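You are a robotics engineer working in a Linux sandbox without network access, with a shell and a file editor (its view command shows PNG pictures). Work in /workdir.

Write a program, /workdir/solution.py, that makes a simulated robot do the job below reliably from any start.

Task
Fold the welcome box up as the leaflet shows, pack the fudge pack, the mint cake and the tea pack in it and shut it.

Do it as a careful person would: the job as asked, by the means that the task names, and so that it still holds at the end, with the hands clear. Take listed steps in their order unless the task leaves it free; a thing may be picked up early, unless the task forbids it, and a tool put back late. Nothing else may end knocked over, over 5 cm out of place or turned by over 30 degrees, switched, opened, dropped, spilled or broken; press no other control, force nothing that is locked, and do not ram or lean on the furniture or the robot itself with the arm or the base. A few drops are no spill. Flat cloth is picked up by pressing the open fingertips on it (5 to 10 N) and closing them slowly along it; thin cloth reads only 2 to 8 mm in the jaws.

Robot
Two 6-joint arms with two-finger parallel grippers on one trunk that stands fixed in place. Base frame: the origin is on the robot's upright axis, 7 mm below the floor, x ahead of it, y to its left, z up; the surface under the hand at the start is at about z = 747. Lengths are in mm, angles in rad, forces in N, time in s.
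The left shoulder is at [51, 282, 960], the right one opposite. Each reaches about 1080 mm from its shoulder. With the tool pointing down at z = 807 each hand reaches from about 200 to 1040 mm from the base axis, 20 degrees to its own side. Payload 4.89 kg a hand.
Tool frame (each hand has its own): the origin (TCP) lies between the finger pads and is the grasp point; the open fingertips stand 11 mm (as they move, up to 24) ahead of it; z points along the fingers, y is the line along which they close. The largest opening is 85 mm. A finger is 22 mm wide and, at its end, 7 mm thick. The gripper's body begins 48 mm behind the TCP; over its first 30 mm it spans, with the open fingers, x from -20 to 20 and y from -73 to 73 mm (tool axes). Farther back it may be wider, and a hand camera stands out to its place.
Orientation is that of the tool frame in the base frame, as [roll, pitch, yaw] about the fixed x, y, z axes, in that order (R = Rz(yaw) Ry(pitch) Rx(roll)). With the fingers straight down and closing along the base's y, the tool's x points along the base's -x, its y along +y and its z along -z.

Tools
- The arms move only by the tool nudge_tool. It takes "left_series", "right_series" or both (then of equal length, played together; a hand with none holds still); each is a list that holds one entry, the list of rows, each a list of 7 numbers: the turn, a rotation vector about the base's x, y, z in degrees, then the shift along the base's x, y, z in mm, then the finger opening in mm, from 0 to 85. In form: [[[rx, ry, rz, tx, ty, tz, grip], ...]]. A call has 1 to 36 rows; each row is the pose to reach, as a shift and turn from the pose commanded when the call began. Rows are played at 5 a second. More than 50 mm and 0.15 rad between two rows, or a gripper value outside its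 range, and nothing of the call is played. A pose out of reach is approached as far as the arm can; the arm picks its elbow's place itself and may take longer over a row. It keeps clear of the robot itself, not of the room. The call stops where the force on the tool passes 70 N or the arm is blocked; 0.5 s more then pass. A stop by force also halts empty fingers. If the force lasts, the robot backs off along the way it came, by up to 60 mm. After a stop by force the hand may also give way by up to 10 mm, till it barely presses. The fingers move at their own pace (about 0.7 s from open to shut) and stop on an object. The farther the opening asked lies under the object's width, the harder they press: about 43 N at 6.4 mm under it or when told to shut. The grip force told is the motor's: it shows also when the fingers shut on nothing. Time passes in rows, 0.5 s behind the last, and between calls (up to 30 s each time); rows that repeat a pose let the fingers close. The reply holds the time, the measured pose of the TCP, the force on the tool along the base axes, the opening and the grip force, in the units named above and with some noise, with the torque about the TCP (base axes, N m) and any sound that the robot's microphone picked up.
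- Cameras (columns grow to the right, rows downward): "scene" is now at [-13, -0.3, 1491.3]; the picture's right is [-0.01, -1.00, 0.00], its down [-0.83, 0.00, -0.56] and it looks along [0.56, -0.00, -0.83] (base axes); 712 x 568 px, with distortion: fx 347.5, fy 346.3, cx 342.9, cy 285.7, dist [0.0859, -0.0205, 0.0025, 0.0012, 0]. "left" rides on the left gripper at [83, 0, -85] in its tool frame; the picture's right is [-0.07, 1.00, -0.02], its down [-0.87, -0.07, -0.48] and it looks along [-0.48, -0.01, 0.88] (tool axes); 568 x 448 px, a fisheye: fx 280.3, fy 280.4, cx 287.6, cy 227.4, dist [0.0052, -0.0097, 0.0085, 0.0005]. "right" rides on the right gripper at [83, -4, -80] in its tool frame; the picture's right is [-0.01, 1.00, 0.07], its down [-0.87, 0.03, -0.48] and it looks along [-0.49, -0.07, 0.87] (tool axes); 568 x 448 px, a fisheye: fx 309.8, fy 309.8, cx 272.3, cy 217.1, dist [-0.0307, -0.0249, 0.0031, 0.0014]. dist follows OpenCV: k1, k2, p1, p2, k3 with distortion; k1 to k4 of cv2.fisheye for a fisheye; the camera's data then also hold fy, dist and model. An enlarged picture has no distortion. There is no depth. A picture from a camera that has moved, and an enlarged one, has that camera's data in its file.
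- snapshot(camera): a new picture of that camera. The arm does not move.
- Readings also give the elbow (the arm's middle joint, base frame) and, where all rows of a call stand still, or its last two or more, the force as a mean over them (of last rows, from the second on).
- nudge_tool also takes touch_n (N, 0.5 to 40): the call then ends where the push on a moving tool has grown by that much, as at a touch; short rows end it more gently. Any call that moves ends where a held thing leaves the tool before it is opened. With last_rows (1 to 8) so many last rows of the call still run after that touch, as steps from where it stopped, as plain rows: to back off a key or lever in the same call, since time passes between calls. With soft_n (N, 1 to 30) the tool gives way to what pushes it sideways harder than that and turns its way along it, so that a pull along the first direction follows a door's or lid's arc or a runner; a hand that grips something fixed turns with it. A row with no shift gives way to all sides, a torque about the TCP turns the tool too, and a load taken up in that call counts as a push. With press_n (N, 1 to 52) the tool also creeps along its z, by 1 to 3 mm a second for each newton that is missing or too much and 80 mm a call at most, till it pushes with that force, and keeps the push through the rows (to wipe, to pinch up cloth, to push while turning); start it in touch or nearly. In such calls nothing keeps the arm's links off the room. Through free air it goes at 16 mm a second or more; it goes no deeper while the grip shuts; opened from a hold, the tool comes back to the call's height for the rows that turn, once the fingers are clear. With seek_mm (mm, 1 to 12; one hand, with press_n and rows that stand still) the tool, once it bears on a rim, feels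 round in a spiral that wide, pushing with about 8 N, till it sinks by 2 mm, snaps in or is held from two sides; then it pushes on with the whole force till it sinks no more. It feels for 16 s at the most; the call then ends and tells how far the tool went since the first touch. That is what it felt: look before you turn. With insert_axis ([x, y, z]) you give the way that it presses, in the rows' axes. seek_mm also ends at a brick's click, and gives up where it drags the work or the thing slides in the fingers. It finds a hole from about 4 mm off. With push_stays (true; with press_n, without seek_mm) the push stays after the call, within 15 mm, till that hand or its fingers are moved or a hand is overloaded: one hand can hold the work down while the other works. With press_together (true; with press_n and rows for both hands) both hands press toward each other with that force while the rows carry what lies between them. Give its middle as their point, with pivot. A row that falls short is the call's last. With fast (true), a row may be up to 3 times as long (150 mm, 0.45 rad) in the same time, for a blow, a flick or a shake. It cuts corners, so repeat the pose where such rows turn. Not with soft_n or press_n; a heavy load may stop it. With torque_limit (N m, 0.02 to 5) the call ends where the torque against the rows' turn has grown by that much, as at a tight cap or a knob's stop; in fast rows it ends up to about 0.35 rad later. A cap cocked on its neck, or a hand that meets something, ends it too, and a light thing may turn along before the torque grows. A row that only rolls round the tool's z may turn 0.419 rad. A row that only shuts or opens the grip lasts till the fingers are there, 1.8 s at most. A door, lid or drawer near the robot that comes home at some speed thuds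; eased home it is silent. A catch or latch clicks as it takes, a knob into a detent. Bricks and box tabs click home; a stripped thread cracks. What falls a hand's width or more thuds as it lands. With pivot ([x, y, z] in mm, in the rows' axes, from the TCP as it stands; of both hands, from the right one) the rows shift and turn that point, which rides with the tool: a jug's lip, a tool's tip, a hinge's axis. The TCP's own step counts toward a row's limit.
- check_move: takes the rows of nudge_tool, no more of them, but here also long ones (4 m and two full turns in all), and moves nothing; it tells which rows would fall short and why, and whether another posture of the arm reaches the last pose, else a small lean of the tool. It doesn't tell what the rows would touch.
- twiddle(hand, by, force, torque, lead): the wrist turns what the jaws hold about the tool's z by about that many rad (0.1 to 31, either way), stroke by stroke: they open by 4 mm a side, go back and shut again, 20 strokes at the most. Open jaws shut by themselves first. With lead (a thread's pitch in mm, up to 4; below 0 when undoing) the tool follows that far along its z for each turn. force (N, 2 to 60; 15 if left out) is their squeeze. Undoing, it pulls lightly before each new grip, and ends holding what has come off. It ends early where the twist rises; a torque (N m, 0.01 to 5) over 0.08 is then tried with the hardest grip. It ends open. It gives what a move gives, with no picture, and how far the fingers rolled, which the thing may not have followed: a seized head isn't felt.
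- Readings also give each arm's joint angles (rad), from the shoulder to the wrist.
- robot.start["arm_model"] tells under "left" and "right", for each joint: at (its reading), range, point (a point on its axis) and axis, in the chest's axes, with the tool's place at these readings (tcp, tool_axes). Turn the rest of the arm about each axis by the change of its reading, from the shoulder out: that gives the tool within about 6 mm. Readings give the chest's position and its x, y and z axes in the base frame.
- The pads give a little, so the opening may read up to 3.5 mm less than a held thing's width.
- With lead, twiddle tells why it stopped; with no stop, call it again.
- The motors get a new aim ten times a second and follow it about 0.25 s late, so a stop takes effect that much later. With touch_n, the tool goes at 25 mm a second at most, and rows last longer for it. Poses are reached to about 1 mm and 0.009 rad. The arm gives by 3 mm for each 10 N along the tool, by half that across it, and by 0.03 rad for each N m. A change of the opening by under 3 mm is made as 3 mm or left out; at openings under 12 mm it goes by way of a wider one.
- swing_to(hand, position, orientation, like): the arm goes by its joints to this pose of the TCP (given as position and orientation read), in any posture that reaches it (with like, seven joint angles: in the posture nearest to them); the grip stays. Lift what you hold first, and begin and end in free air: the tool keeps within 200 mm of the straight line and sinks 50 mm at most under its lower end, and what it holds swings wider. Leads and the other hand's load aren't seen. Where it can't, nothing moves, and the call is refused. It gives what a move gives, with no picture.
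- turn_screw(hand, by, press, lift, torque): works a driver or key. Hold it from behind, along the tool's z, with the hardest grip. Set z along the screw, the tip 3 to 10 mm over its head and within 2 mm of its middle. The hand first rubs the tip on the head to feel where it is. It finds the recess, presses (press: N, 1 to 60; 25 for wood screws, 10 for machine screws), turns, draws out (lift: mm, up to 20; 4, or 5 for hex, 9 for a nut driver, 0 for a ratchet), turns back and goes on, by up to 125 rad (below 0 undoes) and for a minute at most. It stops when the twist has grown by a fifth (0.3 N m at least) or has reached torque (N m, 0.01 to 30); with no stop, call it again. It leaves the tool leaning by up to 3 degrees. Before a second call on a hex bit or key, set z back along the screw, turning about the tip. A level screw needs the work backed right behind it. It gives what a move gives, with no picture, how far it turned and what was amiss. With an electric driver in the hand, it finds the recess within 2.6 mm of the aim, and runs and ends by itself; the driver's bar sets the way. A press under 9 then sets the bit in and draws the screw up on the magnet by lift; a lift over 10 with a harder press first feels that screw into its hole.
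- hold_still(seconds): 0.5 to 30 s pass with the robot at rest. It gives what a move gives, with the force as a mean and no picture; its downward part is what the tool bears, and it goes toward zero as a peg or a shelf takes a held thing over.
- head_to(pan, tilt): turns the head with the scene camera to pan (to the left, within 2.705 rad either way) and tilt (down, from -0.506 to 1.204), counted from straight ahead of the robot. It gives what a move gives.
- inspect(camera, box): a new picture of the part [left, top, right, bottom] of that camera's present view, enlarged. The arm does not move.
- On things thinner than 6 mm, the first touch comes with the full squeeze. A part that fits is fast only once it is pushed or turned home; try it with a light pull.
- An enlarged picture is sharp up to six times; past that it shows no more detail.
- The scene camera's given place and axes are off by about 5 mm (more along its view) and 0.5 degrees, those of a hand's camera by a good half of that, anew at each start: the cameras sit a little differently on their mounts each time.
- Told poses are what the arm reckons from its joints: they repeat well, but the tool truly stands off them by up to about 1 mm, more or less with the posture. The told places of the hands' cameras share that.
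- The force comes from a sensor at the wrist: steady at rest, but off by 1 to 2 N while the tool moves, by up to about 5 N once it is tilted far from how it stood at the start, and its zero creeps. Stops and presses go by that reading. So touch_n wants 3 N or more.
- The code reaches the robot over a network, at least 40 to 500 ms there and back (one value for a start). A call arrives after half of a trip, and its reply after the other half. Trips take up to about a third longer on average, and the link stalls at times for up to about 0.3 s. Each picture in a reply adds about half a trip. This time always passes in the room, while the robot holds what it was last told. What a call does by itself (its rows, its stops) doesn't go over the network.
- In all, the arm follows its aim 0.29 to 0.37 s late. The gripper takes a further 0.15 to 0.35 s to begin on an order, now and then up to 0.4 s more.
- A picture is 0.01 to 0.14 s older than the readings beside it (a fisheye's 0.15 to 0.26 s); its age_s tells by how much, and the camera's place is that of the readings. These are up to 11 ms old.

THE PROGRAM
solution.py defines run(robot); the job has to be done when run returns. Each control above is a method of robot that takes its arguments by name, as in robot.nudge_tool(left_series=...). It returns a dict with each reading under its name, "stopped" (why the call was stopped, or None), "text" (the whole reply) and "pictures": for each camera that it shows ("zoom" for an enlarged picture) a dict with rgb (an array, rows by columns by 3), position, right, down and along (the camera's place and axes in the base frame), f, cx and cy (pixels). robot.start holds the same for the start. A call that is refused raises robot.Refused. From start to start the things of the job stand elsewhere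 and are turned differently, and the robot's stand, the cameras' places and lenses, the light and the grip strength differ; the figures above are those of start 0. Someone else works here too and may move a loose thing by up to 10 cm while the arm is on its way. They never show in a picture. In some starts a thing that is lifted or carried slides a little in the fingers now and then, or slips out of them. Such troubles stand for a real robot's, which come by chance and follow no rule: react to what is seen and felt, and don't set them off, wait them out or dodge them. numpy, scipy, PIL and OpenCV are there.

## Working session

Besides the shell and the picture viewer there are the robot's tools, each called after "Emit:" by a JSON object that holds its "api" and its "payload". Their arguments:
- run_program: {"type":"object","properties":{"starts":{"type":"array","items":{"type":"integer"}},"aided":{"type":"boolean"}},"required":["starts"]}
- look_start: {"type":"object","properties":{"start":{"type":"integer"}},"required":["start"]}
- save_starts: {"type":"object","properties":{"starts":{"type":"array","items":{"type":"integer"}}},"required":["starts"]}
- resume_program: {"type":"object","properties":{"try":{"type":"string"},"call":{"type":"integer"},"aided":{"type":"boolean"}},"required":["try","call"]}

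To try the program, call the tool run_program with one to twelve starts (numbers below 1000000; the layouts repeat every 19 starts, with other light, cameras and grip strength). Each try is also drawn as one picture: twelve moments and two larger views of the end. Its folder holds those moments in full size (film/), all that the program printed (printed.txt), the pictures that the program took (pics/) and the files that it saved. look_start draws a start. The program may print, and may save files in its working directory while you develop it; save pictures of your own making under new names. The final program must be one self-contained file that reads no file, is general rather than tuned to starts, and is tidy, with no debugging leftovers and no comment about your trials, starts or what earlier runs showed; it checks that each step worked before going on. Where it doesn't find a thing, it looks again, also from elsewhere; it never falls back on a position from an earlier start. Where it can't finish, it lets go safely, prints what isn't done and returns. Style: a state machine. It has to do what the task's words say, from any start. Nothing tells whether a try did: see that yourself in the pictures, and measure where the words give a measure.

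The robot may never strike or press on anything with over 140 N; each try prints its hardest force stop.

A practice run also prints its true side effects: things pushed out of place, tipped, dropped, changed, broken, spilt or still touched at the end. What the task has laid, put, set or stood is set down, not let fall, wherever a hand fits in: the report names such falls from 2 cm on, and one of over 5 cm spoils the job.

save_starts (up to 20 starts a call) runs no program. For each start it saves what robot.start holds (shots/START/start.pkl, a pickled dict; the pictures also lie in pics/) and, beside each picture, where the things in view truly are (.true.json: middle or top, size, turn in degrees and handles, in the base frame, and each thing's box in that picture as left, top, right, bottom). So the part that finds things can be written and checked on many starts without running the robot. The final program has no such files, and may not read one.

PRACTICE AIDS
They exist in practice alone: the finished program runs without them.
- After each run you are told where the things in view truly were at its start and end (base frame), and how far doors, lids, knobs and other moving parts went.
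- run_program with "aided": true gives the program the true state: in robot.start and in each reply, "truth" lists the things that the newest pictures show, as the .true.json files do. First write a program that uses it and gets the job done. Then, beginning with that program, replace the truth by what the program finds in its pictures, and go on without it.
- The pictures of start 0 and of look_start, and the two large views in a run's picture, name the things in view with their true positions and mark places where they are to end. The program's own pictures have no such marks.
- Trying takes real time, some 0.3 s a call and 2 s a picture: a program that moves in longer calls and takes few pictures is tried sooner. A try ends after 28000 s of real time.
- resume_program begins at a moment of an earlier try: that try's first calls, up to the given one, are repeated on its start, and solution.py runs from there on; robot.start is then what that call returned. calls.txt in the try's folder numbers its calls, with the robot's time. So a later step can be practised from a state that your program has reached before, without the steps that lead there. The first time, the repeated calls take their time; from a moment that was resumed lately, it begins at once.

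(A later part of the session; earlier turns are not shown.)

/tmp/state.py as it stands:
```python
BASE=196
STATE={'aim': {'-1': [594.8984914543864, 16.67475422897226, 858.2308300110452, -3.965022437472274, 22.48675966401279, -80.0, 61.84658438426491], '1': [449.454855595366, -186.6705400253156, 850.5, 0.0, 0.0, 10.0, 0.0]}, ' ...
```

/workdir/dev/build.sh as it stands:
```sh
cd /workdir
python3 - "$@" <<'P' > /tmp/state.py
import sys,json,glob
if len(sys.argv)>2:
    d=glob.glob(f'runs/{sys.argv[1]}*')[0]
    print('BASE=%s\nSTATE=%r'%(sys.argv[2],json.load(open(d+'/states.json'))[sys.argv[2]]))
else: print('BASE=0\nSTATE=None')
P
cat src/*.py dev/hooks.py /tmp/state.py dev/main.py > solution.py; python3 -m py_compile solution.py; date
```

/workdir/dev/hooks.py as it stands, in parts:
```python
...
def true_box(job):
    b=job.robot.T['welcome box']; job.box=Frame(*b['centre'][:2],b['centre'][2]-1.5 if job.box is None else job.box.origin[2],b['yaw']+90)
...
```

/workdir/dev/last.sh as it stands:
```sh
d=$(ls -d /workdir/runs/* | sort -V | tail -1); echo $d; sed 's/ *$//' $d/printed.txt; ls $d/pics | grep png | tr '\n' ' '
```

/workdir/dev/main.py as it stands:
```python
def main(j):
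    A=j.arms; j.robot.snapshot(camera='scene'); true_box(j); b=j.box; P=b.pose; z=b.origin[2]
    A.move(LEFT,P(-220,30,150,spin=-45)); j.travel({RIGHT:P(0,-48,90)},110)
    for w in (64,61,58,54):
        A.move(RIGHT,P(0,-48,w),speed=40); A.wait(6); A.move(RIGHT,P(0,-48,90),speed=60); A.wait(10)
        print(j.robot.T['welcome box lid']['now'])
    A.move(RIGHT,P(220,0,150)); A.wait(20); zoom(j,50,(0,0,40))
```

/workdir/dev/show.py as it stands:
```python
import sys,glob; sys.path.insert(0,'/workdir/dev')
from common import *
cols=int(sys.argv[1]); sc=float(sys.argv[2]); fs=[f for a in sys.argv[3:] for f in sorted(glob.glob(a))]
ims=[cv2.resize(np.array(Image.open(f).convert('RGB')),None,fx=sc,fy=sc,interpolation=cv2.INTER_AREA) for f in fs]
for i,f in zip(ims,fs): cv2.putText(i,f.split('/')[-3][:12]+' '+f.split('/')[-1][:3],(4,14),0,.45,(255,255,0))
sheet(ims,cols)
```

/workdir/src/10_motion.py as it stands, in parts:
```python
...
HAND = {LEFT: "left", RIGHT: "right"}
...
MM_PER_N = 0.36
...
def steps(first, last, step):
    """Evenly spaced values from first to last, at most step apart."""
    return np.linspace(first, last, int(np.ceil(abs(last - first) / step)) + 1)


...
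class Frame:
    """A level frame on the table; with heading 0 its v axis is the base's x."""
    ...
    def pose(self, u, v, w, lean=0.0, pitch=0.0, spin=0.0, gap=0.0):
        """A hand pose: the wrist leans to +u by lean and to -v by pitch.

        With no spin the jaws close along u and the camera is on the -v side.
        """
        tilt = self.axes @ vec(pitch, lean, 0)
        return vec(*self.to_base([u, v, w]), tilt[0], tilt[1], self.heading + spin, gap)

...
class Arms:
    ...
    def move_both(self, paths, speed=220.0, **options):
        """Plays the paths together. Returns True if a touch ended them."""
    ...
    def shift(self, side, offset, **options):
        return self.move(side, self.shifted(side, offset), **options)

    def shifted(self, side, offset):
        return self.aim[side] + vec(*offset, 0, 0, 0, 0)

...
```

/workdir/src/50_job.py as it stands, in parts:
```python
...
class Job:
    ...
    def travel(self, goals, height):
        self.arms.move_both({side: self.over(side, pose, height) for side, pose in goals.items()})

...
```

Emit:
{"api": "resume_program", "payload": {"try": "051_start4", "call": 196, "aided": true}}

```text
start 4: the program ran to its end; ended at 508 s after 1 calls; force stops 0; side effects: none; picture: runs/053_start4/film.png
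truly, at the start (base frame, mm): welcome box middle [524.0, -20.0, 732.0], turned -80.0 degrees; fudge pack middle [486.0, 320.0, 741.0], turned -117.0 degrees; welcome box inside top [528.0, -19.0, 733.0], turned -80.0 degrees; mint cake middle [655.0, -340.0, 738.0], turned -30.0 degrees; tea pack middle [831.0, -216.0, 742.0], turned -159.0 degrees; welcome box left back ear middle [596.0, 123.0, 732.0], turned to 0.0 degrees (shut 90.0, open 0.0); welcome box left inner wall middle [490.0, 181.0, 732.0], turned to 0.0 degrees (shut 90.0, open 0.0); welcome box left wall top middle [496.0, 148.0, 732.0], turned to 0.0 degrees (shut 90.0, open 0.0); welcome box left outer wall middle [502.0, 113.0, 732.0], turned to 0.0 degrees (shut 90.0, open 0.0); welcome box left lid wing middle [693.0, 126.0, 732.0], turned to 0.0 degrees (shut 90.0, open 0.0); welcome box right inner wall middle [558.0, -221.0, 732.0], turned to 0.0 degrees (shut 90.0, open 0.0); welcome box right wall top middle [553.0, -187.0, 732.0], turned to 0.0 degrees (shut 90.0, open 0.0); welcome box back wall middle [619.0, -4.0, 732.0], turned to -0.0 degrees (shut 90.0, open 0.0); welcome box left front ear middle [410.0, 91.0, 732.0], turned to -0.0 degrees (shut 90.0, open 0.0); welcome box lid middle [711.0, 12.0, 732.0], turned to 0.0 degrees (shut 90.0, open 0.0); welcome box right outer wall middle [547.0, -153.0, 732.0], turned to 0.0 degrees (shut 90.0, open 0.0)
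truly, at the end (base frame, mm): mint cake middle [544.0, -78.0, 741.0], turned 12.0 degrees; welcome box lid middle [531.0, -10.0, 799.0], turned to 85.0 degrees (shut 90.0, open 0.0); welcome box back wall middle [593.0, 1.0, 764.0], turned to 91.2 degrees (shut 90.0, open 0.0); welcome box left wall top middle [514.0, 89.0, 795.0], turned to 87.9 degrees (shut 90.0, open 0.0); welcome box right front ear middle [513.0, -115.0, 763.0], turned to 89.6 degrees (shut 90.0, open 0.0); welcome box left lid wing middle [513.0, 81.0, 776.0], turned to 88.9 degrees (shut 90.0, open 0.0); welcome box right wall top middle [548.0, -109.0, 795.0], turned to 86.0 degrees (shut 90.0, open 0.0); welcome box left inner wall middle [514.0, 85.0, 764.0], turned to 91.5 degrees (shut 90.0, open 0.0); welcome box right lid wing middle [545.0, -101.0, 776.0], turned to 88.9 degrees (shut 90.0, open 0.0); welcome box left outer wall middle [513.0, 92.0, 764.0], turned to 89.6 degrees (shut 90.0, open 0.0); welcome box right outer wall middle [549.0, -112.0, 764.0], turned to 89.6 degrees (shut 90.0, open 0.0); welcome box right inner wall middle [548.0, -105.0, 764.0], turned to 93.3 degrees (shut 90.0, open 0.0); welcome box tuck flap middle [471.0, -20.0, 775.0], turned to 94.2 degrees (shut 90.0, open 0.0); welcome box front wall middle [468.0, -21.0, 763.0], turned to 89.0 degrees (shut 90.0, open 0.0); box leaflet middle [955.0, 146.0, 863.0], turned -72.0 degrees
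truly, parts that move: welcome box left back ear turns from 90 (shut) to 0 (open) degrees: 0 at the start, 0 to 0 on the way, 0 at the end; welcome box left inner wall turns from 90 (shut) to 0 (open) degrees: 0 at the start, 0 to 91.5 on the way, 91.5 at the end; welcome box left wall top turns from 90 (shut) to 0 (open) degrees: 0 at the start, 0 to 87.9 on the way, 87.9 at the end; welcome box left outer wall turns from 90 (shut) to 0 (open) degrees: 0 at the start, 0 to 89.6 on the way, 89.6 at the end; welcome box left lid wing turns from 90 (shut) to 0 (open) degrees: 0 at the start, 0 to 88.9 on the way, 88.9 at the end; welcome box right inner wall turns from 90 (shut) to 0 (open) degrees: 0 at the start, 0 to 93.3 on the way, 93.3 at the end; welcome box right wall top turns from 90 (shut) to 0 (open) degrees: 0 at the start, 0 to 86 on the way, 86 at the end; welcome box back wall turns from 90 (shut) to 0 (open) degrees: -0 at the start, -0 to 91.2 on the way, 91.2 at the end
```

```bash
cd /workdir && sh dev/last.sh; python3 dev/show.py 1 1 'runs/053*/pics/*zoom.png'
```

```text
/workdir/runs/053_start4
197 0s _run_module_as_main snap  taken
Traceback (most recent call last):
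  File "solution.py", line 537, in run
    main(job)
    ~~~~^^^^^
  File "solution.py", line 545, in main
    A=j.arms; j.robot.snapshot(camera='scene'); true_box(j); b=j.box; P=b.pose; z=b.origin[2]
                                                ~~~~~~~~^^^
  File "solution.py", line 526, in true_box
    b=job.robot.T['welcome box']; job.box=Frame(*b['centre'][:2],b['centre'][2]-1.5 if job.box is None else job.box.origin[2],b['yaw']+90)
      ~~~~~~~~~~~^^^^^^^^^^^^^^^
KeyError: 'welcome box'


243_scene.png Traceback (most recent call last):
  File "/workdir/dev/show.py", line 6, in <module>
    sheet(ims,cols)
    ~~~~~^^^^^^^^^^
  File "/workdir/dev/common.py", line 25, in sheet
    h=max(i.shape[0] for i in ims); w=max(i.shape[1] for i in ims); rows=-(-len(ims)//cols); o=np.zeros((rows*h,cols*w,3),'uint8')
ValueError: max() iterable argument is empty
```

View /tmp/a.png

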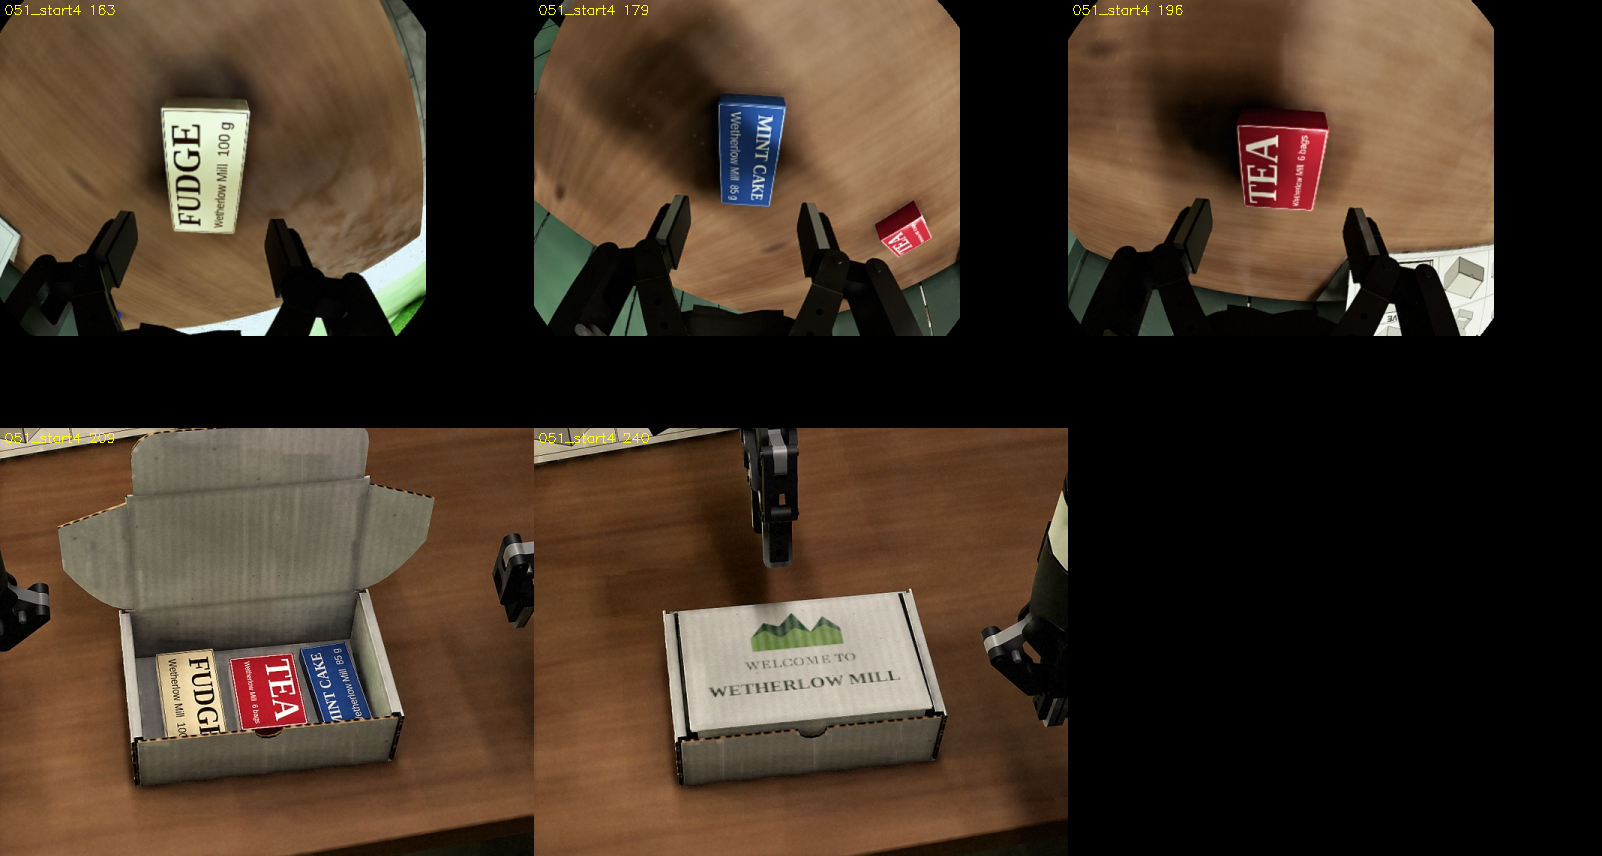

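```bash
cd /workdir && sed -i 's/ true_box(j); b=j.box/ b=j.box/' dev/main.py && sh dev/build.sh 051 196
```

```text
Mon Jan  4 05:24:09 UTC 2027
```

Emit:
{"api": "resume_program", "payload": {"try": "051_start4", "call": 196, "aided": true}}

```text
start 4: the program ran to its end; ended at 617 s after 23 calls; force stops 0; side effects: none; picture: runs/054_start4/film.png
truly, at the start (base frame, mm): welcome box middle [524.0, -20.0, 732.0], turned -80.0 degrees; fudge pack middle [486.0, 320.0, 741.0], turned -117.0 degrees; welcome box inside top [528.0, -19.0, 733.0], turned -80.0 degrees; mint cake middle [655.0, -340.0, 738.0], turned -30.0 degrees; tea pack middle [831.0, -216.0, 742.0], turned -159.0 degrees; welcome box left back ear middle [596.0, 123.0, 732.0], turned to 0.0 degrees (shut 90.0, open 0.0); welcome box left inner wall middle [490.0, 181.0, 732.0], turned to 0.0 degrees (shut 90.0, open 0.0); welcome box left wall top middle [496.0, 148.0, 732.0], turned to 0.0 degrees (shut 90.0, open 0.0); welcome box left outer wall middle [502.0, 113.0, 732.0], turned to 0.0 degrees (shut 90.0, open 0.0); welcome box left lid wing middle [693.0, 126.0, 732.0], turned to 0.0 degrees (shut 90.0, open 0.0); welcome box right inner wall middle [558.0, -221.0, 732.0], turned to 0.0 degrees (shut 90.0, open 0.0); welcome box right wall top middle [553.0, -187.0, 732.0], turned to 0.0 degrees (shut 90.0, open 0.0); welcome box back wall middle [619.0, -4.0, 732.0], turned to -0.0 degrees (shut 90.0, open 0.0); welcome box left front ear middle [410.0, 91.0, 732.0], turned to -0.0 degrees (shut 90.0, open 0.0); welcome box lid middle [711.0, 12.0, 732.0], turned to 0.0 degrees (shut 90.0, open 0.0); welcome box right outer wall middle [547.0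, -153.0, 732.0], turned to 0.0 degrees (shut 90.0, open 0.0)
truly, at the end (base frame, mm): welcome box middle [531.0, -10.0, 732.0], turned -80.0 degrees; welcome box right wall top middle [548.0, -108.0, 795.0], turned to 86.0 degrees (shut 90.0, open 0.0); welcome box left wall top middle [514.0, 89.0, 795.0], turned to 87.9 degrees (shut 90.0, open 0.0); welcome box right outer wall middle [549.0, -112.0, 764.0], turned to 89.6 degrees (shut 90.0, open 0.0); welcome box left outer wall middle [513.0, 92.0, 764.0], turned to 89.6 degrees (shut 90.0, open 0.0); welcome box right lid wing middle [548.0, -101.0, 769.0], turned to 89.0 degrees (shut 90.0, open 0.0); welcome box right inner wall middle [548.0, -105.0, 764.0], turned to 93.3 degrees (shut 90.0, open 0.0); welcome box left lid wing middle [516.0, 81.0, 769.0], turned to 89.0 degrees (shut 90.0, open 0.0); welcome box left inner wall middle [515.0, 85.0, 764.0], turned to 91.5 degrees (shut 90.0, open 0.0); welcome box right front ear middle [513.0, -114.0, 763.0], turned to 89.6 degrees (shut 90.0, open 0.0); welcome box left front ear middle [479.0, 83.0, 763.0], turned to 89.6 degrees (shut 90.0, open 0.0); welcome box lid middle [532.0, -10.0, 793.0], turned to 91.5 degrees (shut 90.0, open 0.0); welcome box back wall middle [594.0, 1.0, 764.0], turned to 90.6 degrees (shut 90.0, open 0.0); welcome box tuck flap middle [471.0, -20.0, 762.0], turned to 88.1 degrees (shut 90.0, open 0.0); welcome box front wall middle [468.0, -21.0, 763.0], turned to 89.3 degrees (shut 90.0, open 0.0); box leaflet middle [955.0, 146.0, 863.0], turned -72.0 degrees
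truly, parts that move: welcome box left back ear turns from 90 (shut) to 0 (open) degrees: 0 at the start, 0 to 0 on the way, 0 at the end; welcome box left inner wall turns from 90 (shut) to 0 (open) degrees: 0 at the start, 0 to 91.5 on the way, 91.5 at the end; welcome box left wall top turns from 90 (shut) to 0 (open) degrees: 0 at the start, 0 to 87.9 on the way, 87.9 at the end; welcome box left outer wall turns from 90 (shut) to 0 (open) degrees: 0 at the start, 0 to 89.6 on the way, 89.6 at the end; welcome box left lid wing turns from 90 (shut) to 0 (open) degrees: 0 at the start, 0 to 89 on the way, 89 at the end; welcome box right inner wall turns from 90 (shut) to 0 (open) degrees: 0 at the start, 0 to 93.3 on the way, 93.3 at the end; welcome box right wall top turns from 90 (shut) to 0 (open) degrees: 0 at the start, 0 to 86 on the way, 86 at the end; welcome box back wall turns from 90 (shut) to 0 (open) degrees: -0 at the start, -0 to 91.2 on the way, 90.6 at the end
```

```bash
cd /workdir && sh dev/last.sh; python3 dev/show.py 1 1 'runs/054*/pics/*zoom.png'
```

```text
/workdir/runs/054_start4
197 0s _run_module_as_main snap  taken
198 511s _run_module_as_main l(-219,30,149.4) F(0,0,-0)
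199 513s travel r(-0,-49,89.9) F(-0,-0,1)
200 514s _run_module_as_main r(-0,-48,64.3) F(-1,-1,3) flap=90 lid=90
201 521s _run_module_as_main hold
202 522s _run_module_as_main r(0,-48,90.0) F(-1,0,-0)
203 533s _run_module_as_main hold
89.7
204 535s _run_module_as_main r(0,-48,62.0) F(0,-1,3) flap=89 lid=91
205 541s _run_module_as_main hold
206 543s _run_module_as_main r(0,-48,89.8) F(-0,0,0)
207 553s _run_module_as_main hold
91.0
208 555s _run_module_as_main r(0,-48,61.7) F(1,-3,11)
209 562s _run_module_as_main hold flap=88
210 563s _run_module_as_main r(0,-48,89.9) F(-1,0,-0)
211 574s _run_module_as_main hold
91.5
212 575s _run_module_as_main r(0,-48,61.3) F(2,-5,20)
213 582s _run_module_as_main hold
214 583s _run_module_as_main r(0,-48,89.7) F(0,-1,-0)
215 594s _run_module_as_main hold
91.5
216 596s _run_module_as_main r(220,-0,149.9) F(-0,-1,1)
217 617s _run_module_as_main hold
218 0s _run_module_as_main snap  taken
219 0s _run_module_as_main insp @531,-10,732,10,t0 LFe=90

243_scene.png 267_scene.png 268_zoom.png 
```

```bash
cd /workdir && cat > dev/main.py <<'E'
def main(j):
    A=j.arms; true_box(j); b=j.box
    for n,(du,dv,da) in ((10,(0,0,-12)),(22,(0,0,12)),(22,(-20,0,0))):
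        true_box(j); b=j.box
        def at(t,w): 
            F=Frame(b.origin[0]+dv*t,b.origin[1]-du*t,b.origin[2],da*(t-.5))
            return {s:F.pose(s*100,0,w,lean=s*20,spin=s*60) for s in HAND}
        j.travel(at(0,20),40)
        for s in HAND: A.shift(s,(0,0,-25),touch_n=4)
        A.move_both({s:[A.shifted(s,(0,0,-n*MM_PER_N))] for s in HAND},speed=40)
        w={s:A.aim[s][2]-b.origin[2] for s in HAND}
        A.move_both({s:[at(t,w[s])[s] for t in steps(0,1,.2)] for s in HAND},speed=50)
        A.move_both({s:[at(1,25)[s]] for s in HAND},speed=80)
E
sh dev/build.sh
```

```text
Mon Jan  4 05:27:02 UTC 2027
```

Emit:
{"api": "run_program", "payload": {"starts": [10,3,7,9,16,14], "aided": true}}

```text
start 10: the program ran to its end; ended at 28 s after 18 calls; force stops 0; side effects: none; picture: runs/055_start10/film.png
truly, at the start (base frame, mm): welcome box middle [482.0, 160.0, 738.0], turned -15.0 degrees; fudge pack middle [434.0, -350.0, 747.0], turned 134.0 degrees; welcome box inside top [483.0, 164.0, 739.0], turned -15.0 degrees; mint cake middle [298.0, 336.0, 744.0], turned 85.0 degrees; tea pack middle [584.0, -104.0, 747.0], turned 150.0 degrees; welcome box tuck flap middle [553.0, 430.0, 738.0], turned to -0.0 degrees (shut 90.0, open 0.0); welcome box lid middle [530.0, 343.0, 738.0], turned to -0.0 degrees (shut 90.0, open 0.0); welcome box right lid wing middle [642.0, 315.0, 738.0], turned to 0.0 degrees (shut 90.0, open 0.0); welcome box back wall middle [506.0, 252.0, 738.0], turned to -0.0 degrees (shut 90.0, open 0.0); welcome box right back ear middle [630.0, 218.0, 738.0], turned to 0.0 degrees (shut 90.0, open 0.0); welcome box left lid wing middle [419.0, 374.0, 738.0], turned to 0.0 degrees (shut 90.0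, open 0.0); welcome box left back ear middle [382.0, 284.0, 738.0], turned to 0.0 degrees (shut 90.0, open 0.0); welcome box right front ear middle [583.0, 36.0, 738.0], turned to -0.0 degrees (shut 90.0, open 0.0); welcome box right outer wall middle [613.0, 126.0, 738.0], turned to 0.0 degrees (shut 90.0, open 0.0); welcome box right wall top middle [646.0, 117.0, 738.0], turned to 0.0 degrees (shut 90.0, open 0.0); welcome box front wall middle [458.0, 68.0, 738.0], turned to 0.0 degrees (shut 90.0, open 0.0)
truly, at the end (base frame, mm): welcome box middle [486.0, 178.0, 738.0], turned -12.0 degrees; fudge pack middle [434.0, -350.0, 747.0], turned 134.0 degrees; welcome box inside top [487.0, 182.0, 739.0], turned -12.0 degrees; mint cake middle [301.0, 342.0, 744.0], turned 85.0 degrees; tea pack middle [584.0, -104.0, 747.0], turned 150.0 degrees; welcome box front wall middle [466.0, 84.0, 738.0], turned to 0.0 degrees (shut 90.0, open 0.0); welcome box back wall middle [506.0, 271.0, 738.0], turned to -0.0 degrees (shut 90.0, open 0.0); welcome box lid middle [526.0, 363.0, 738.0], turned to 0.0 degrees (shut 90.0, open 0.0); welcome box left back ear middle [380.0, 297.0, 738.0], turned to 0.1 degrees (shut 90.0, open 0.0); welcome box right front ear middle [592.0, 58.0, 738.0], turned to 0.0 degrees (shut 90.0, open 0.0); welcome box left lid wing middle [413.0, 388.0, 738.0], turned to 0.1 degrees (shut 90.0, open 0.0); welcome box left front ear middle [341.0, 113.0, 738.0], turned to 0.0 degrees (shut 90.0, open 0.0); welcome box right back ear middle [632.0, 243.0, 738.0], turned to 0.1 degrees (shut 90.0, open 0.0); welcome box left outer wall middle [354.0, 206.0, 738.0], turned to 0.0 degrees (shut 90.0, open 0.0); welcome box right outer wall middle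 [618.0, 149.0, 738.0], turned to 0.0 degrees (shut 90.0, open 0.0); welcome box right lid wing middle [639.0, 340.0, 738.0], turned to 0.1 degrees (shut 90.0, open 0.0)
truly, parts that move: welcome box tuck flap turns from 90 (shut) to 0 (open) degrees: -0 at the start, -0 to -0 on the way, -0 at the end; welcome box lid turns from 90 (shut) to 0 (open) degrees: -0 at the start, -0 to -0 on the way, 0 at the end; welcome box right lid wing turns from 90 (shut) to 0 (open) degrees: 0 at the start, 0 to 0.1 on the way, 0.1 at the end; welcome box back wall turns from 90 (shut) to 0 (open) degrees: -0 at the start, -0 to -0 on the way, -0 at the end; welcome box right back ear turns from 90 (shut) to 0 (open) degrees: 0 at the start, 0 to 0.1 on the way, 0.1 at the end; welcome box left lid wing turns from 90 (shut) to 0 (open) degrees: 0 at the start, 0 to 0.1 on the way, 0.1 at the end; welcome box left back ear turns from 90 (shut) to 0 (open) degrees: 0 at the start, 0 to 0.1 on the way, 0.1 at the end; welcome box right front ear turns from 90 (shut) to 0 (open) degrees: -0 at the start, -0 to -0 on the way, 0 at the end

start 3: the program ran to its end; ended at 27 s after 18 calls; force stops 0; side effects: none; picture: runs/055_start3/film.png
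truly, at the start (base frame, mm): welcome box middle [462.0, 45.0, 739.0], turned -87.0 degrees; fudge pack middle [561.0, -283.0, 749.0], turned -162.0 degrees; welcome box inside top [466.0, 45.0, 741.0], turned -87.0 degrees; mint cake middle [542.0, 441.0, 745.0], turned 154.0 degrees; tea pack middle [738.0, -156.0, 750.0], turned 84.0 degrees; welcome box left back ear middle [548.0, 179.0, 739.0], turned to 0.0 degrees (shut 90.0, open 0.0); welcome box left outer wall middle [454.0, 180.0, 739.0], turned to 0.0 degrees (shut 90.0, open 0.0); welcome box left wall top middle [452.0, 214.0, 739.0], turned to 0.0 degrees (shut 90.0, open 0.0); welcome box left inner wall middle [450.0, 249.0, 739.0], turned to 0.0 degrees (shut 90.0, open 0.0); welcome box left lid wing middle [646.0, 171.0, 739.0], turned to 0.0 degrees (shut 90.0, open 0.0); welcome box right lid wing middle [659.0, -59.0, 739.0], turned to 0.0 degrees (shut 90.0, open 0.0); welcome box back wall middle [557.0, 50.0, 739.0], turned to -0.0 degrees (shut 90.0, open 0.0); welcome box left front ear middle [360.0, 168.0, 739.0], turned to -0.0 degrees (shut 90.0, open 0.0); welcome box right back ear middle [564.0, -78.0, 739.0], turned to 0.0 degrees (shut 90.0, open 0.0); welcome box lid middle [651.0, 56.0, 739.0], turned to -0.0 degrees (shut 90.0, open 0.0); welcome box right inner wall middle [474.0, -159.0, 739.0], turned to 0.0 degrees (shut 90.0, open 0.0)
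truly, at the end (base frame, mm): welcome box middle [464.0, 63.0, 739.0], turned -87.0 degrees; fudge pack middle [561.0, -283.0, 749.0], turned -162.0 degrees; welcome box inside top [468.0, 63.0, 741.0], turned -87.0 degrees; mint cake middle [542.0, 441.0, 745.0], turned 154.0 degrees; tea pack middle [738.0, -156.0, 750.0], turned 84.0 degrees; welcome box left outer wall middle [457.0, 198.0, 739.0], turned to -0.0 degrees (shut 90.0, open 0.0); welcome box right outer wall middle [471.0, -72.0, 739.0], turned to -0.0 degrees (shut 90.0, open 0.0); welcome box left wall top middle [455.0, 233.0, 739.0], turned to 0.0 degrees (shut 90.0, open 0.0); welcome box right wall top middle [473.0, -107.0, 739.0], turned to 0.0 degrees (shut 90.0, open 0.0); welcome box left back ear middle [551.0, 197.0, 739.0], turned to 0.0 degrees (shut 90.0, open 0.0); welcome box right front ear middle [377.0, -71.0, 739.0], turned to 0.0 degrees (shut 90.0, open 0.0); welcome box left inner wall middle [453.0, 267.0, 739.0], turned to 0.0 degrees (shut 90.0, open 0.0); welcome box right inner wall middle [475.0, -141.0, 739.0], turned to 0.0 degrees (shut 90.0, open 0.0); welcome box left front ear middle [363.0, 186.0, 739.0], turned to 0.0 degrees (shut 90.0, open 0.0); welcome box right back ear middle [565.0, -60.0, 739.0], turned to 0.0 degrees (shut 90.0, open 0.0); welcome box front wall middle [369.0, 58.0, 739.0], turned to 0.1 degrees (shut 90.0, open 0.0)
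truly, parts that move: welcome box left back ear turns from 90 (shut) to 0 (open) degrees: 0 at the start, 0 to 0 on the way, 0 at the end; welcome box left outer wall turns from 90 (shut) to 0 (open) degrees: 0 at the start, 0 to 0 on the way, -0 at the end; welcome box left wall top turns from 90 (shut) to 0 (open) degrees: 0 at the start, 0 to 0 on the way, 0 at the end; welcome box left inner wall turns from 90 (shut) to 0 (open) degrees: 0 at the start, 0 to 0 on the way, 0 at the end; welcome box left lid wing turns from 90 (shut) to 0 (open) degrees: 0 at the start, 0 to 0 on the way, 0 at the end; welcome box right lid wing turns from 90 (shut) to 0 (open) degrees: 0 at the start, 0 to 0 on the way, 0 at the end; welcome box back wall turns from 90 (shut) to 0 (open) degrees: -0 at the start, -0 to -0 on the way, -0 at the end; welcome box left front ear turns from 90 (shut) to 0 (open) degrees: -0 at the start, -0 to -0 on the way, 0 at the end

start 7: the program ran to its end; ended at 34 s after 18 calls; force stops 0; side effects: none; picture: runs/055_start7/film.png
truly, at the start (base frame, mm): welcome box middle [585.0, -42.0, 746.0], turned -97.0 degrees; fudge pack middle [732.0, -346.0, 756.0], turned 126.0 degrees; welcome box inside top [589.0, -43.0, 747.0], turned -97.0 degrees; mint cake middle [847.0, -276.0, 753.0], turned -89.0 degrees; tea pack middle [624.0, 324.0, 755.0], turned -56.0 degrees; welcome box left front ear middle [508.0, 97.0, 746.0], turned to -0.0 degrees (shut 90.0, open 0.0); welcome box left inner wall middle [611.0, 160.0, 746.0], turned to 0.0 degrees (shut 90.0, open 0.0); welcome box left wall top middle [606.0, 126.0, 746.0], turned to 0.0 degrees (shut 90.0, open 0.0); welcome box left outer wall middle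 [602.0, 92.0, 746.0], turned to 0.0 degrees (shut 90.0, open 0.0); welcome box right inner wall middle [559.0, -245.0, 746.0], turned to 0.0 degrees (shut 90.0, open 0.0); welcome box left back ear middle [695.0, 74.0, 746.0], turned to 0.0 degrees (shut 90.0, open 0.0); welcome box right wall top middle [564.0, -211.0, 746.0], turned to 0.0 degrees (shut 90.0, open 0.0); welcome box front wall middle [490.0, -30.0, 746.0], turned to 0.0 degrees (shut 90.0, open 0.0); welcome box right outer wall middle [568.0, -176.0, 746.0], turned to 0.0 degrees (shut 90.0, open 0.0); welcome box right back ear middle [662.0, -182.0, 746.0], turned to 0.0 degrees (shut 90.0, open 0.0); welcome box right front ear middle [475.0, -158.0, 746.0], turned to -0.0 degrees (shut 90.0, open 0.0)
truly, at the end (base frame, mm): welcome box middle [587.0, -25.0, 746.0], turned -98.0 degrees; fudge pack middle [732.0, -346.0, 756.0], turned 126.0 degrees; welcome box inside top [591.0, -25.0, 747.0], turned -98.0 degrees; mint cake middle [847.0, -276.0, 753.0], turned -89.0 degrees; tea pack middle [624.0, 324.0, 755.0], turned -56.0 degrees; welcome box left outer wall middle [605.0, 109.0, 746.0], turned to -0.0 degrees (shut 90.0, open 0.0); welcome box right outer wall middle [569.0, -158.0, 746.0], turned to 0.0 degrees (shut 90.0, open 0.0); welcome box left wall top middle [610.0, 144.0, 746.0], turned to 0.0 degrees (shut 90.0, open 0.0); welcome box right wall top middle [564.0, -193.0, 746.0], turned to 0.0 degrees (shut 90.0, open 0.0); welcome box left front ear middle [511.0, 115.0, 746.0], turned to 0.0 degrees (shut 90.0, open 0.0); welcome box right back ear middle [663.0, -165.0, 746.0], turned to 0.0 degrees (shut 90.0, open 0.0); welcome box left inner wall middle [614.0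, 178.0, 746.0], turned to 0.0 degrees (shut 90.0, open 0.0); welcome box right inner wall middle [560.0, -227.0, 746.0], turned to 0.0 degrees (shut 90.0, open 0.0); welcome box right front ear middle [476.0, -140.0, 746.0], turned to 0.0 degrees (shut 90.0, open 0.0); welcome box left back ear middle [697.0, 90.0, 746.0], turned to 0.0 degrees (shut 90.0, open 0.0); welcome box back wall middle [682.0, -37.0, 746.0], turned to -0.0 degrees (shut 90.0, open 0.0)
truly, parts that move: welcome box left front ear turns from 90 (shut) to 0 (open) degrees: -0 at the start, -0 to -0 on the way, 0 at the end; welcome box left inner wall turns from 90 (shut) to 0 (open) degrees: 0 at the start, 0 to 0 on the way, 0 at the end; welcome box left wall top turns from 90 (shut) to 0 (open) degrees: 0 at the start, 0 to 0 on the way, 0 at the end; welcome box left outer wall turns from 90 (shut) to 0 (open) degrees: 0 at the start, 0 to 0 on the way, -0 at the end; welcome box right inner wall turns from 90 (shut) to 0 (open) degrees: 0 at the start, 0 to 0 on the way, 0 at the end; welcome box left back ear turns from 90 (shut) to 0 (open) degrees: 0 at the start, 0 to 0 on the way, 0 at the end; welcome box right wall top turns from 90 (shut) to 0 (open) degrees: 0 at the start, 0 to 0 on the way, 0 at the end; welcome box front wall turns from 90 (shut) to 0 (open) degrees: 0 at the start, 0 to 0 on the way, 0 at the end

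start 9: the program ran to its end; ended at 30 s after 18 calls; force stops 0; side effects: none; picture: runs/055_start9/film.png
truly, at the start (base frame, mm): welcome box middle [569.0, 29.0, 741.0], turned -72.0 degrees; fudge pack middle [664.0, 336.0, 751.0], turned 121.0 degrees; welcome box inside top [573.0, 31.0, 743.0], turned -72.0 degrees; mint cake middle [638.0, -319.0, 748.0], turned -121.0 degrees; tea pack middle [874.0, -237.0, 752.0], turned 68.0 degrees; welcome box right inner wall middle [634.0, -165.0, 741.0], turned to 0.0 degrees (shut 90.0, open 0.0); welcome box left back ear middle [618.0, 181.0, 741.0], turned to 0.0 degrees (shut 90.0, open 0.0); welcome box left lid wing middle [714.0, 199.0, 741.0], turned to 0.0 degrees (shut 90.0, open 0.0); welcome box left inner wall middle [505.0, 223.0, 741.0], turned to 0.0 degrees (shut 90.0, open 0.0); welcome box left wall top middle [516.0, 190.0, 741.0], turned to 0.0 degrees (shut 90.0, open 0.0); welcome box right wall top middle [623.0, -132.0, 741.0], turned to 0.0 degrees (shut 90.0, open 0.0); welcome box left outer wall middle [527.0, 157.0, 741.0], turned to 0.0 degrees (shut 90.0, open 0.0); welcome box right outer wall middle [612.0, -99.0, 741.0], turned to 0.0 degrees (shut 90.0, open 0.0); welcome box back wall middle [660.0, 59.0, 741.0], turned to -0.0 degrees (shut 90.0, open 0.0); welcome box lid middle [749.0, 89.0, 741.0], turned to -0.0 degrees (shut 90.0, open 0.0); welcome box right back ear middle [699.0, -63.0, 741.0], turned to 0.0 degrees (shut 90.0, open 0.0)
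truly, at the end (base frame, mm): welcome box middle [572.0, 47.0, 741.0], turned -72.0 degrees; fudge pack middle [664.0, 336.0, 751.0], turned 121.0 degrees; welcome box inside top [575.0, 48.0, 743.0], turned -72.0 degrees; mint cake middle [638.0, -319.0, 748.0], turned -121.0 degrees; tea pack middle [874.0, -237.0, 752.0], turned 68.0 degrees; welcome box left outer wall middle [529.0, 175.0, 741.0], turned to -0.0 degrees (shut 90.0, open 0.0); welcome box right outer wall middle [614.0, -81.0, 741.0], turned to 0.0 degrees (shut 90.0, open 0.0); welcome box left back ear middle [621.0, 199.0, 741.0], turned to 0.0 degrees (shut 90.0, open 0.0); welcome box right front ear middle [522.0, -105.0, 741.0], turned to 0.0 degrees (shut 90.0, open 0.0); welcome box left wall top middle [519.0, 208.0, 741.0], turned to 0.0 degrees (shut 90.0, open 0.0); welcome box right wall top middle [625.0, -114.0, 741.0], turned to 0.0 degrees (shut 90.0, open 0.0); welcome box left inner wall middle [508.0, 241.0, 741.0], turned to 0.0 degrees (shut 90.0, open 0.0); welcome box right inner wall middle [636.0, -147.0, 741.0], turned to 0.0 degrees (shut 90.0, open 0.0); welcome box front wall middle [481.0, 17.0, 741.0], turned to 0.0 degrees (shut 90.0, open 0.0); welcome box back wall middle [663.0, 77.0, 741.0], turned to -0.0 degrees (shut 90.0, open 0.0); welcome box right back ear middle [701.0, -46.0, 741.0], turned to 0.0 degrees (shut 90.0, open 0.0)
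truly, parts that move: welcome box right inner wall turns from 90 (shut) to 0 (open) degrees: 0 at the start, 0 to 0 on the way, 0 at the end; welcome box left back ear turns from 90 (shut) to 0 (open) degrees: 0 at the start, 0 to 0 on the way, 0 at the end; welcome box left lid wing turns from 90 (shut) to 0 (open) degrees: 0 at the start, 0 to 0 on the way, 0 at the end; welcome box left inner wall turns from 90 (shut) to 0 (open) degrees: 0 at the start, 0 to 0 on the way, 0 at the end; welcome box left wall top turns from 90 (shut) to 0 (open) degrees: 0 at the start, 0 to 0 on the way, 0 at the end; welcome box right wall top turns from 90 (shut) to 0 (open) degrees: 0 at the start, 0 to 0 on the way, 0 at the end; welcome box left outer wall turns from 90 (shut) to 0 (open) degrees: 0 at the start, 0 to 0 on the way, -0 at the end; welcome box right outer wall turns from 90 (shut) to 0 (open) degrees: 0 at the start, 0 to 0 on the way, 0 at the end

start 16: the program ran to its end; ended at 26 s after 18 calls; force stops 0; side effects: none; picture: runs/055_start16/film.png
truly, at the start (base frame, mm): welcome box middle [513.0, -2.0, 736.0], turned -88.0 degrees; fudge pack middle [722.0, -291.0, 746.0], turned 165.0 degrees; welcome box inside top [517.0, -2.0, 738.0], turned -88.0 degrees; mint cake middle [629.0, 321.0, 743.0], turned 12.0 degrees; tea pack middle [743.0, -182.0, 747.0], turned 103.0 degrees; welcome box left lid wing middle [699.0, 120.0, 736.0], turned to 0.0 degrees (shut 90.0, open 0.0); welcome box left back ear middle [602.0, 129.0, 736.0], turned to 0.0 degrees (shut 90.0, open 0.0); welcome box left inner wall middle [506.0, 202.0, 736.0], turned to 0.0 degrees (shut 90.0, open 0.0); welcome box left wall top middle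 [507.0, 167.0, 736.0], turned to 0.0 degrees (shut 90.0, open 0.0); welcome box left outer wall middle [508.0, 132.0, 736.0], turned to 0.0 degrees (shut 90.0, open 0.0); welcome box lid middle [702.0, 4.0, 736.0], turned to -0.0 degrees (shut 90.0, open 0.0); welcome box right inner wall middle [520.0, -206.0, 736.0], turned to 0.0 degrees (shut 90.0, open 0.0); box leaflet middle [979.0, 89.0, 868.0], turned -81.0 degrees; welcome box tuck flap middle [792.0, 7.0, 736.0], turned to -0.0 degrees (shut 90.0, open 0.0); welcome box back wall middle [608.0, 1.0, 736.0], turned to -0.0 degrees (shut 90.0, open 0.0); welcome box right back ear middle [611.0, -128.0, 736.0], turned to 0.0 degrees (shut 90.0, open 0.0)
truly, at the end (base frame, mm): welcome box middle [514.0, 15.0, 736.0], turned -87.0 degrees; fudge pack middle [722.0, -291.0, 746.0], turned 165.0 degrees; welcome box inside top [518.0, 15.0, 738.0], turned -87.0 degrees; mint cake middle [629.0, 321.0, 743.0], turned 12.0 degrees; tea pack middle [744.0, -199.0, 747.0], turned 111.0 degrees; welcome box left outer wall middle [508.0, 150.0, 736.0], turned to -0.0 degrees (shut 90.0, open 0.0); welcome box right outer wall middle [521.0, -120.0, 736.0], turned to -0.0 degrees (shut 90.0, open 0.0); welcome box left wall top middle [507.0, 185.0, 736.0], turned to 0.0 degrees (shut 90.0, open 0.0); welcome box right wall top middle [522.0, -154.0, 736.0], turned to 0.0 degrees (shut 90.0, open 0.0); welcome box left back ear middle [603.0, 148.0, 736.0], turned to 0.0 degrees (shut 90.0, open 0.0); welcome box right front ear middle [426.0, -118.0, 736.0], turned to 0.0 degrees (shut 90.0, open 0.0); welcome box left inner wall middle [505.0, 219.0, 736.0], turned to 0.0 degrees (shut 90.0, open 0.0); welcome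 box right inner wall middle [524.0, -189.0, 736.0], turned to 0.0 degrees (shut 90.0, open 0.0); welcome box left front ear middle [414.0, 139.0, 736.0], turned to 0.0 degrees (shut 90.0, open 0.0); welcome box right back ear middle [614.0, -109.0, 736.0], turned to 0.0 degrees (shut 90.0, open 0.0); welcome box front wall middle [419.0, 11.0, 736.0], turned to 0.0 degrees (shut 90.0, open 0.0)
truly, parts that move: welcome box left lid wing turns from 90 (shut) to 0 (open) degrees: 0 at the start, 0 to 0 on the way, 0 at the end; welcome box left back ear turns from 90 (shut) to 0 (open) degrees: 0 at the start, 0 to 0 on the way, 0 at the end; welcome box left inner wall turns from 90 (shut) to 0 (open) degrees: 0 at the start, 0 to 0 on the way, 0 at the end; welcome box left wall top turns from 90 (shut) to 0 (open) degrees: 0 at the start, 0 to 0 on the way, 0 at the end; welcome box left outer wall turns from 90 (shut) to 0 (open) degrees: 0 at the start, 0 to 0 on the way, -0 at the end; welcome box lid turns from 90 (shut) to 0 (open) degrees: -0 at the start, -0 to -0 on the way, -0 at the end; welcome box right inner wall turns from 90 (shut) to 0 (open) degrees: 0 at the start, 0 to 0 on the way, 0 at the end; welcome box tuck flap turns from 90 (shut) to 0 (open) degrees: -0 at the start, -0 to -0 on the way, -0 at the end

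start 14: the program ran to its end; ended at 31 s after 18 calls; force stops 0; side effects: none; picture: runs/055_start14/film.png
truly, at the start (base frame, mm): welcome box middle [685.0, 77.0, 734.0], turned -97.0 degrees; fudge pack middle [737.0, -354.0, 743.0], turned -48.0 degrees; welcome box inside top [689.0, 76.0, 735.0], turned -97.0 degrees; mint cake middle [757.0, 368.0, 740.0], turned -46.0 degrees; tea pack middle [835.0, -207.0, 744.0], turned -119.0 degrees; welcome box left inner wall middle [711.0, 279.0, 734.0], turned to 0.0 degrees (shut 90.0, open 0.0); welcome box left wall top middle [707.0, 245.0, 734.0], turned to 0.0 degrees (shut 90.0, open 0.0); welcome box left outer wall middle [703.0, 211.0, 734.0], turned to 0.0 degrees (shut 90.0, open 0.0); welcome box left front ear middle [608.0, 216.0, 734.0], turned to -0.0 degrees (shut 90.0, open 0.0); welcome box left back ear middle [795.0, 192.0, 734.0], turned to 0.0 degrees (shut 90.0, open 0.0); welcome box left lid wing middle [889.0, 167.0, 734.0], turned to 0.0 degrees (shut 90.0, open 0.0); welcome box front wall middle [591.0, 89.0, 734.0], turned to 0.0 degrees (shut 90.0, open 0.0); welcome box back wall middle [780.0, 65.0, 734.0], turned to -0.0 degrees (shut 90.0, open 0.0); welcome box right inner wall middle [660.0, -126.0, 734.0], turned to 0.0 degrees (shut 90.0, open 0.0); welcome box right wall top middle [664.0, -92.0, 734.0], turned to 0.0 degrees (shut 90.0, open 0.0); welcome box lid middle [873.0, 53.0, 734.0], turned to -0.0 degrees (shut 90.0, open 0.0)
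truly, at the end (base frame, mm): welcome box middle [688.0, 95.0, 734.0], turned -98.0 degrees; fudge pack middle [737.0, -354.0, 743.0], turned -48.0 degrees; welcome box inside top [692.0, 94.0, 735.0], turned -98.0 degrees; mint cake middle [757.0, 368.0, 740.0], turned -46.0 degrees; tea pack middle [835.0, -207.0, 744.0], turned -119.0 degrees; welcome box left outer wall middle [706.0, 229.0, 734.0], turned to -0.0 degrees (shut 90.0, open 0.0); welcome box right outer wall middle [670.0, -39.0, 734.0], turned to 0.0 degrees (shut 90.0, open 0.0); welcome box left wall top middle [710.0, 263.0, 734.0], turned to 0.0 degrees (shut 90.0, open 0.0); welcome box right wall top middle [666.0, -74.0, 734.0], turned to 0.0 degrees (shut 90.0, open 0.0); welcome box left front ear middle [612.0, 235.0, 734.0], turned to 0.0 degrees (shut 90.0, open 0.0); welcome box right back ear middle [765.0, -45.0, 734.0], turned to 0.0 degrees (shut 90.0, open 0.0); welcome box left inner wall middle [715.0, 297.0, 734.0], turned to 0.0 degrees (shut 90.0, open 0.0); welcome box right inner wall middle [661.0, -108.0, 734.0], turned to 0.0 degrees (shut 90.0, open 0.0); welcome box right front ear middle [578.0, -20.0, 734.0], turned to 0.0 degrees (shut 90.0, open 0.0); welcome box left back ear middle [798.0, 210.0, 734.0], turned to 0.0 degrees (shut 90.0, open 0.0); welcome box back wall middle [783.0, 82.0, 734.0], turned to -0.0 degrees (shut 90.0, open 0.0)
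truly, parts that move: welcome box left inner wall turns from 90 (shut) to 0 (open) degrees: 0 at the start, 0 to 0 on the way, 0 at the end; welcome box left wall top turns from 90 (shut) to 0 (open) degrees: 0 at the start, 0 to 0 on the way, 0 at the end; welcome box left outer wall turns from 90 (shut) to 0 (open) degrees: 0 at the start, 0 to 0 on the way, -0 at the end; welcome box left front ear turns from 90 (shut) to 0 (open) degrees: -0 at the start, -0 to -0 on the way, 0 at the end; welcome box left back ear turns from 90 (shut) to 0 (open) degrees: 0 at the start, 0 to 0 on the way, 0 at the end; welcome box left lid wing turns from 90 (shut) to 0 (open) degrees: 0 at the start, 0 to 0 on the way, 0 at the end; welcome box front wall turns from 90 (shut) to 0 (open) degrees: 0 at the start, 0 to 0 on the way, 0 at the end; welcome box back wall turns from 90 (shut) to 0 (open) degrees: -0 at the start, -0 to -0 on the way, -0 at the end
```

```bash
cd /workdir && for d in $(ls -d runs/* | tail -6); do echo $d; sed 's/ *$//; s/_run_module_as_main//' $d/printed.txt | grep -E '^(4|5|10|11|16|17|18) |rror|reach'; done
```

```text
runs/055_start10
4 7s  l(-36,93,5.8) F(-1,-1,8) r(36,-94,5.4) F(-1,0,6)
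5 9s  l(-17,98,5.8) F(-6,-1,8) r(17,-99,5.6) F(4,2,5) @484,159,738,71,t0
10 16s  l(-23,97,5.7) F(-3,-2,18) r(22,-98,5.2) F(-2,-1,16)
11 18s  l(-39,93,5.6) F(7,4,15) r(40,-92,5.0) F(-9,-4,17) @485,160,738,77,t0
16 24s  l(-20,98,5.6) F(-2,-2,18) r(21,-98,4.9) F(-2,-1,16)
17 26s  l(-23,116,5.5) F(1,-7,18) r(18,-81,5.0) F(0,-8,15) @487,176,738,78,t0
18 28s  l(-25,117,24.8) F(-1,0,-1) r(16,-78,24.9) F(-0,1,-2) @486,178,738,78,t0
runs/055_start14
4 8s  l(-98,-22,5.2) F(2,-2,6) r(98,22,4.9) F(1,-1,7)
5 10s  l(-100,-2,4.9) F(-0,-4,7) r(101,3,4.9) F(2,2,5) @686,77,734,-17,t0
10 18s  l(-98,-19,4.8) F(3,-4,15) r(98,19,4.4) F(1,-3,15)
11 20s  l(-95,-36,5.0) F(-2,5,12) r(93,38,4.5) F(5,-6,15) @688,78,734,-8,t0
16 27s  l(-99,-12,5.0) F(3,-3,15) r(99,12,4.8) F(1,-3,16)
17 29s  l(-118,-13,4.9) F(6,1,14) r(82,11,4.7) F(8,1,14) @688,94,734,-8,t0
18 30s  l(-119,-15,24.8) F(1,-1,-1) r(79,10,25.0) F(-0,-0,-0) @688,95,734,-8,t0
runs/055_start16
4 7s  l(-100,-7,6.3) F(-1,-2,8) r(100,7,6.9) F(-0,-2,8)
5 9s  l(-98,13,6.4) F(-2,-5,8) r(100,-12,6.8) F(1,3,7) @513,-3,736,-6,t0
10 15s  l(-100,-0,6.0) F(-0,-4,20) r(100,0,6.5) F(0,-3,19)
11 17s  l(-100,-17,6.2) F(-3,7,16) r(98,18,6.4) F(4,-8,20) @514,-2,736,2,t0
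16 23s  l(-100,5,6.0) F(-1,-4,18) r(100,-5,6.7) F(-0,-3,19)
17 25s  l(-117,7,6.3) F(6,-1,18) r(83,-3,6.1) F(8,-2,18) @515,14,736,3,t0
18 26s  l(-120,6,25.2) F(-0,-0,0) r(80,-4,25.2) F(-0,-0,0) @514,15,736,3,t0
runs/055_start3
4 7s  l(-100,-5,6.5) F(0,-0,9) r(100,5,6.1) F(1,-2,9)
5 9s  l(-99,15,5.9) F(-1,-3,10) r(100,-14,6.2) F(2,2,6) @463,45,739,-6,t0
10 16s  l(-100,0,5.9) F(1,-2,20) r(101,-0,6.0) F(2,-3,20)
11 18s  l(-100,-17,6.1) F(-5,9,17) r(99,19,5.8) F(7,-9,20) @464,45,739,2,t0
16 24s  l(-100,6,6.1) F(0,-2,21) r(100,-5,6.1) F(1,-4,19)
17 26s  l(-118,7,6.1) F(7,2,19) r(83,-3,6.0) F(10,-2,19) @465,61,739,3,t0
18 27s  l(-120,6,24.8) F(-0,1,1) r(80,-4,24.3) F(2,-1,-0) @464,63,739,3,t0
runs/055_start7
4 9s  l(-97,-22,4.6) F(-1,-2,7) r(97,23,5.5) F(0,-1,8)
5 11s  l(-101,-2,4.6) F(-0,-3,7) r(100,3,5.3) F(-0,4,6) @585,-42,746,-17,t0
10 20s  l(-98,-19,4.2) F(0,-4,16) r(98,19,5.2) F(1,-2,19)
11 22s  l(-93,-37,4.6) F(-5,4,13) r(93,38,5.1) F(5,-7,19) @587,-42,746,-8,t0
16 30s  l(-99,-14,4.5) F(-0,-4,16) r(99,14,5.1) F(0,-4,18)
17 33s  l(-116,-16,4.7) F(5,-0,16) r(82,13,5.2) F(8,1,18) @588,-27,746,-8,t0
18 34s  l(-119,-17,24.7) F(-1,-0,-0) r(79,11,25.1) F(-0,0,0) @587,-25,746,-8,t0
runs/055_start9
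4 8s  l(-98,21,6.3) F(-0,-1,7) r(98,-21,5.9) F(0,-0,8)
5 10s  l(-92,40,5.9) F(-2,-3,7) r(93,-39,5.7) F(3,4,7) @571,29,741,9,t0
10 17s  l(-96,26,6.2) F(0,-4,17) r(97,-26,5.4) F(0,-2,18)
11 19s  l(-101,9,6.0) F(-1,7,14) r(100,-7,5.7) F(3,-7,18) @572,30,741,18,t0
16 26s  l(-95,31,6.1) F(-1,-4,17) r(95,-31,5.6) F(0,-2,18)
17 28s  l(-112,37,6.0) F(6,-3,17) r(79,-24,5.8) F(7,-3,16) @573,46,741,18,t0
18 30s  l(-114,37,24.6) F(0,-0,-1) r(76,-25,24.7) F(1,1,0) @572,47,741,18,t0
```

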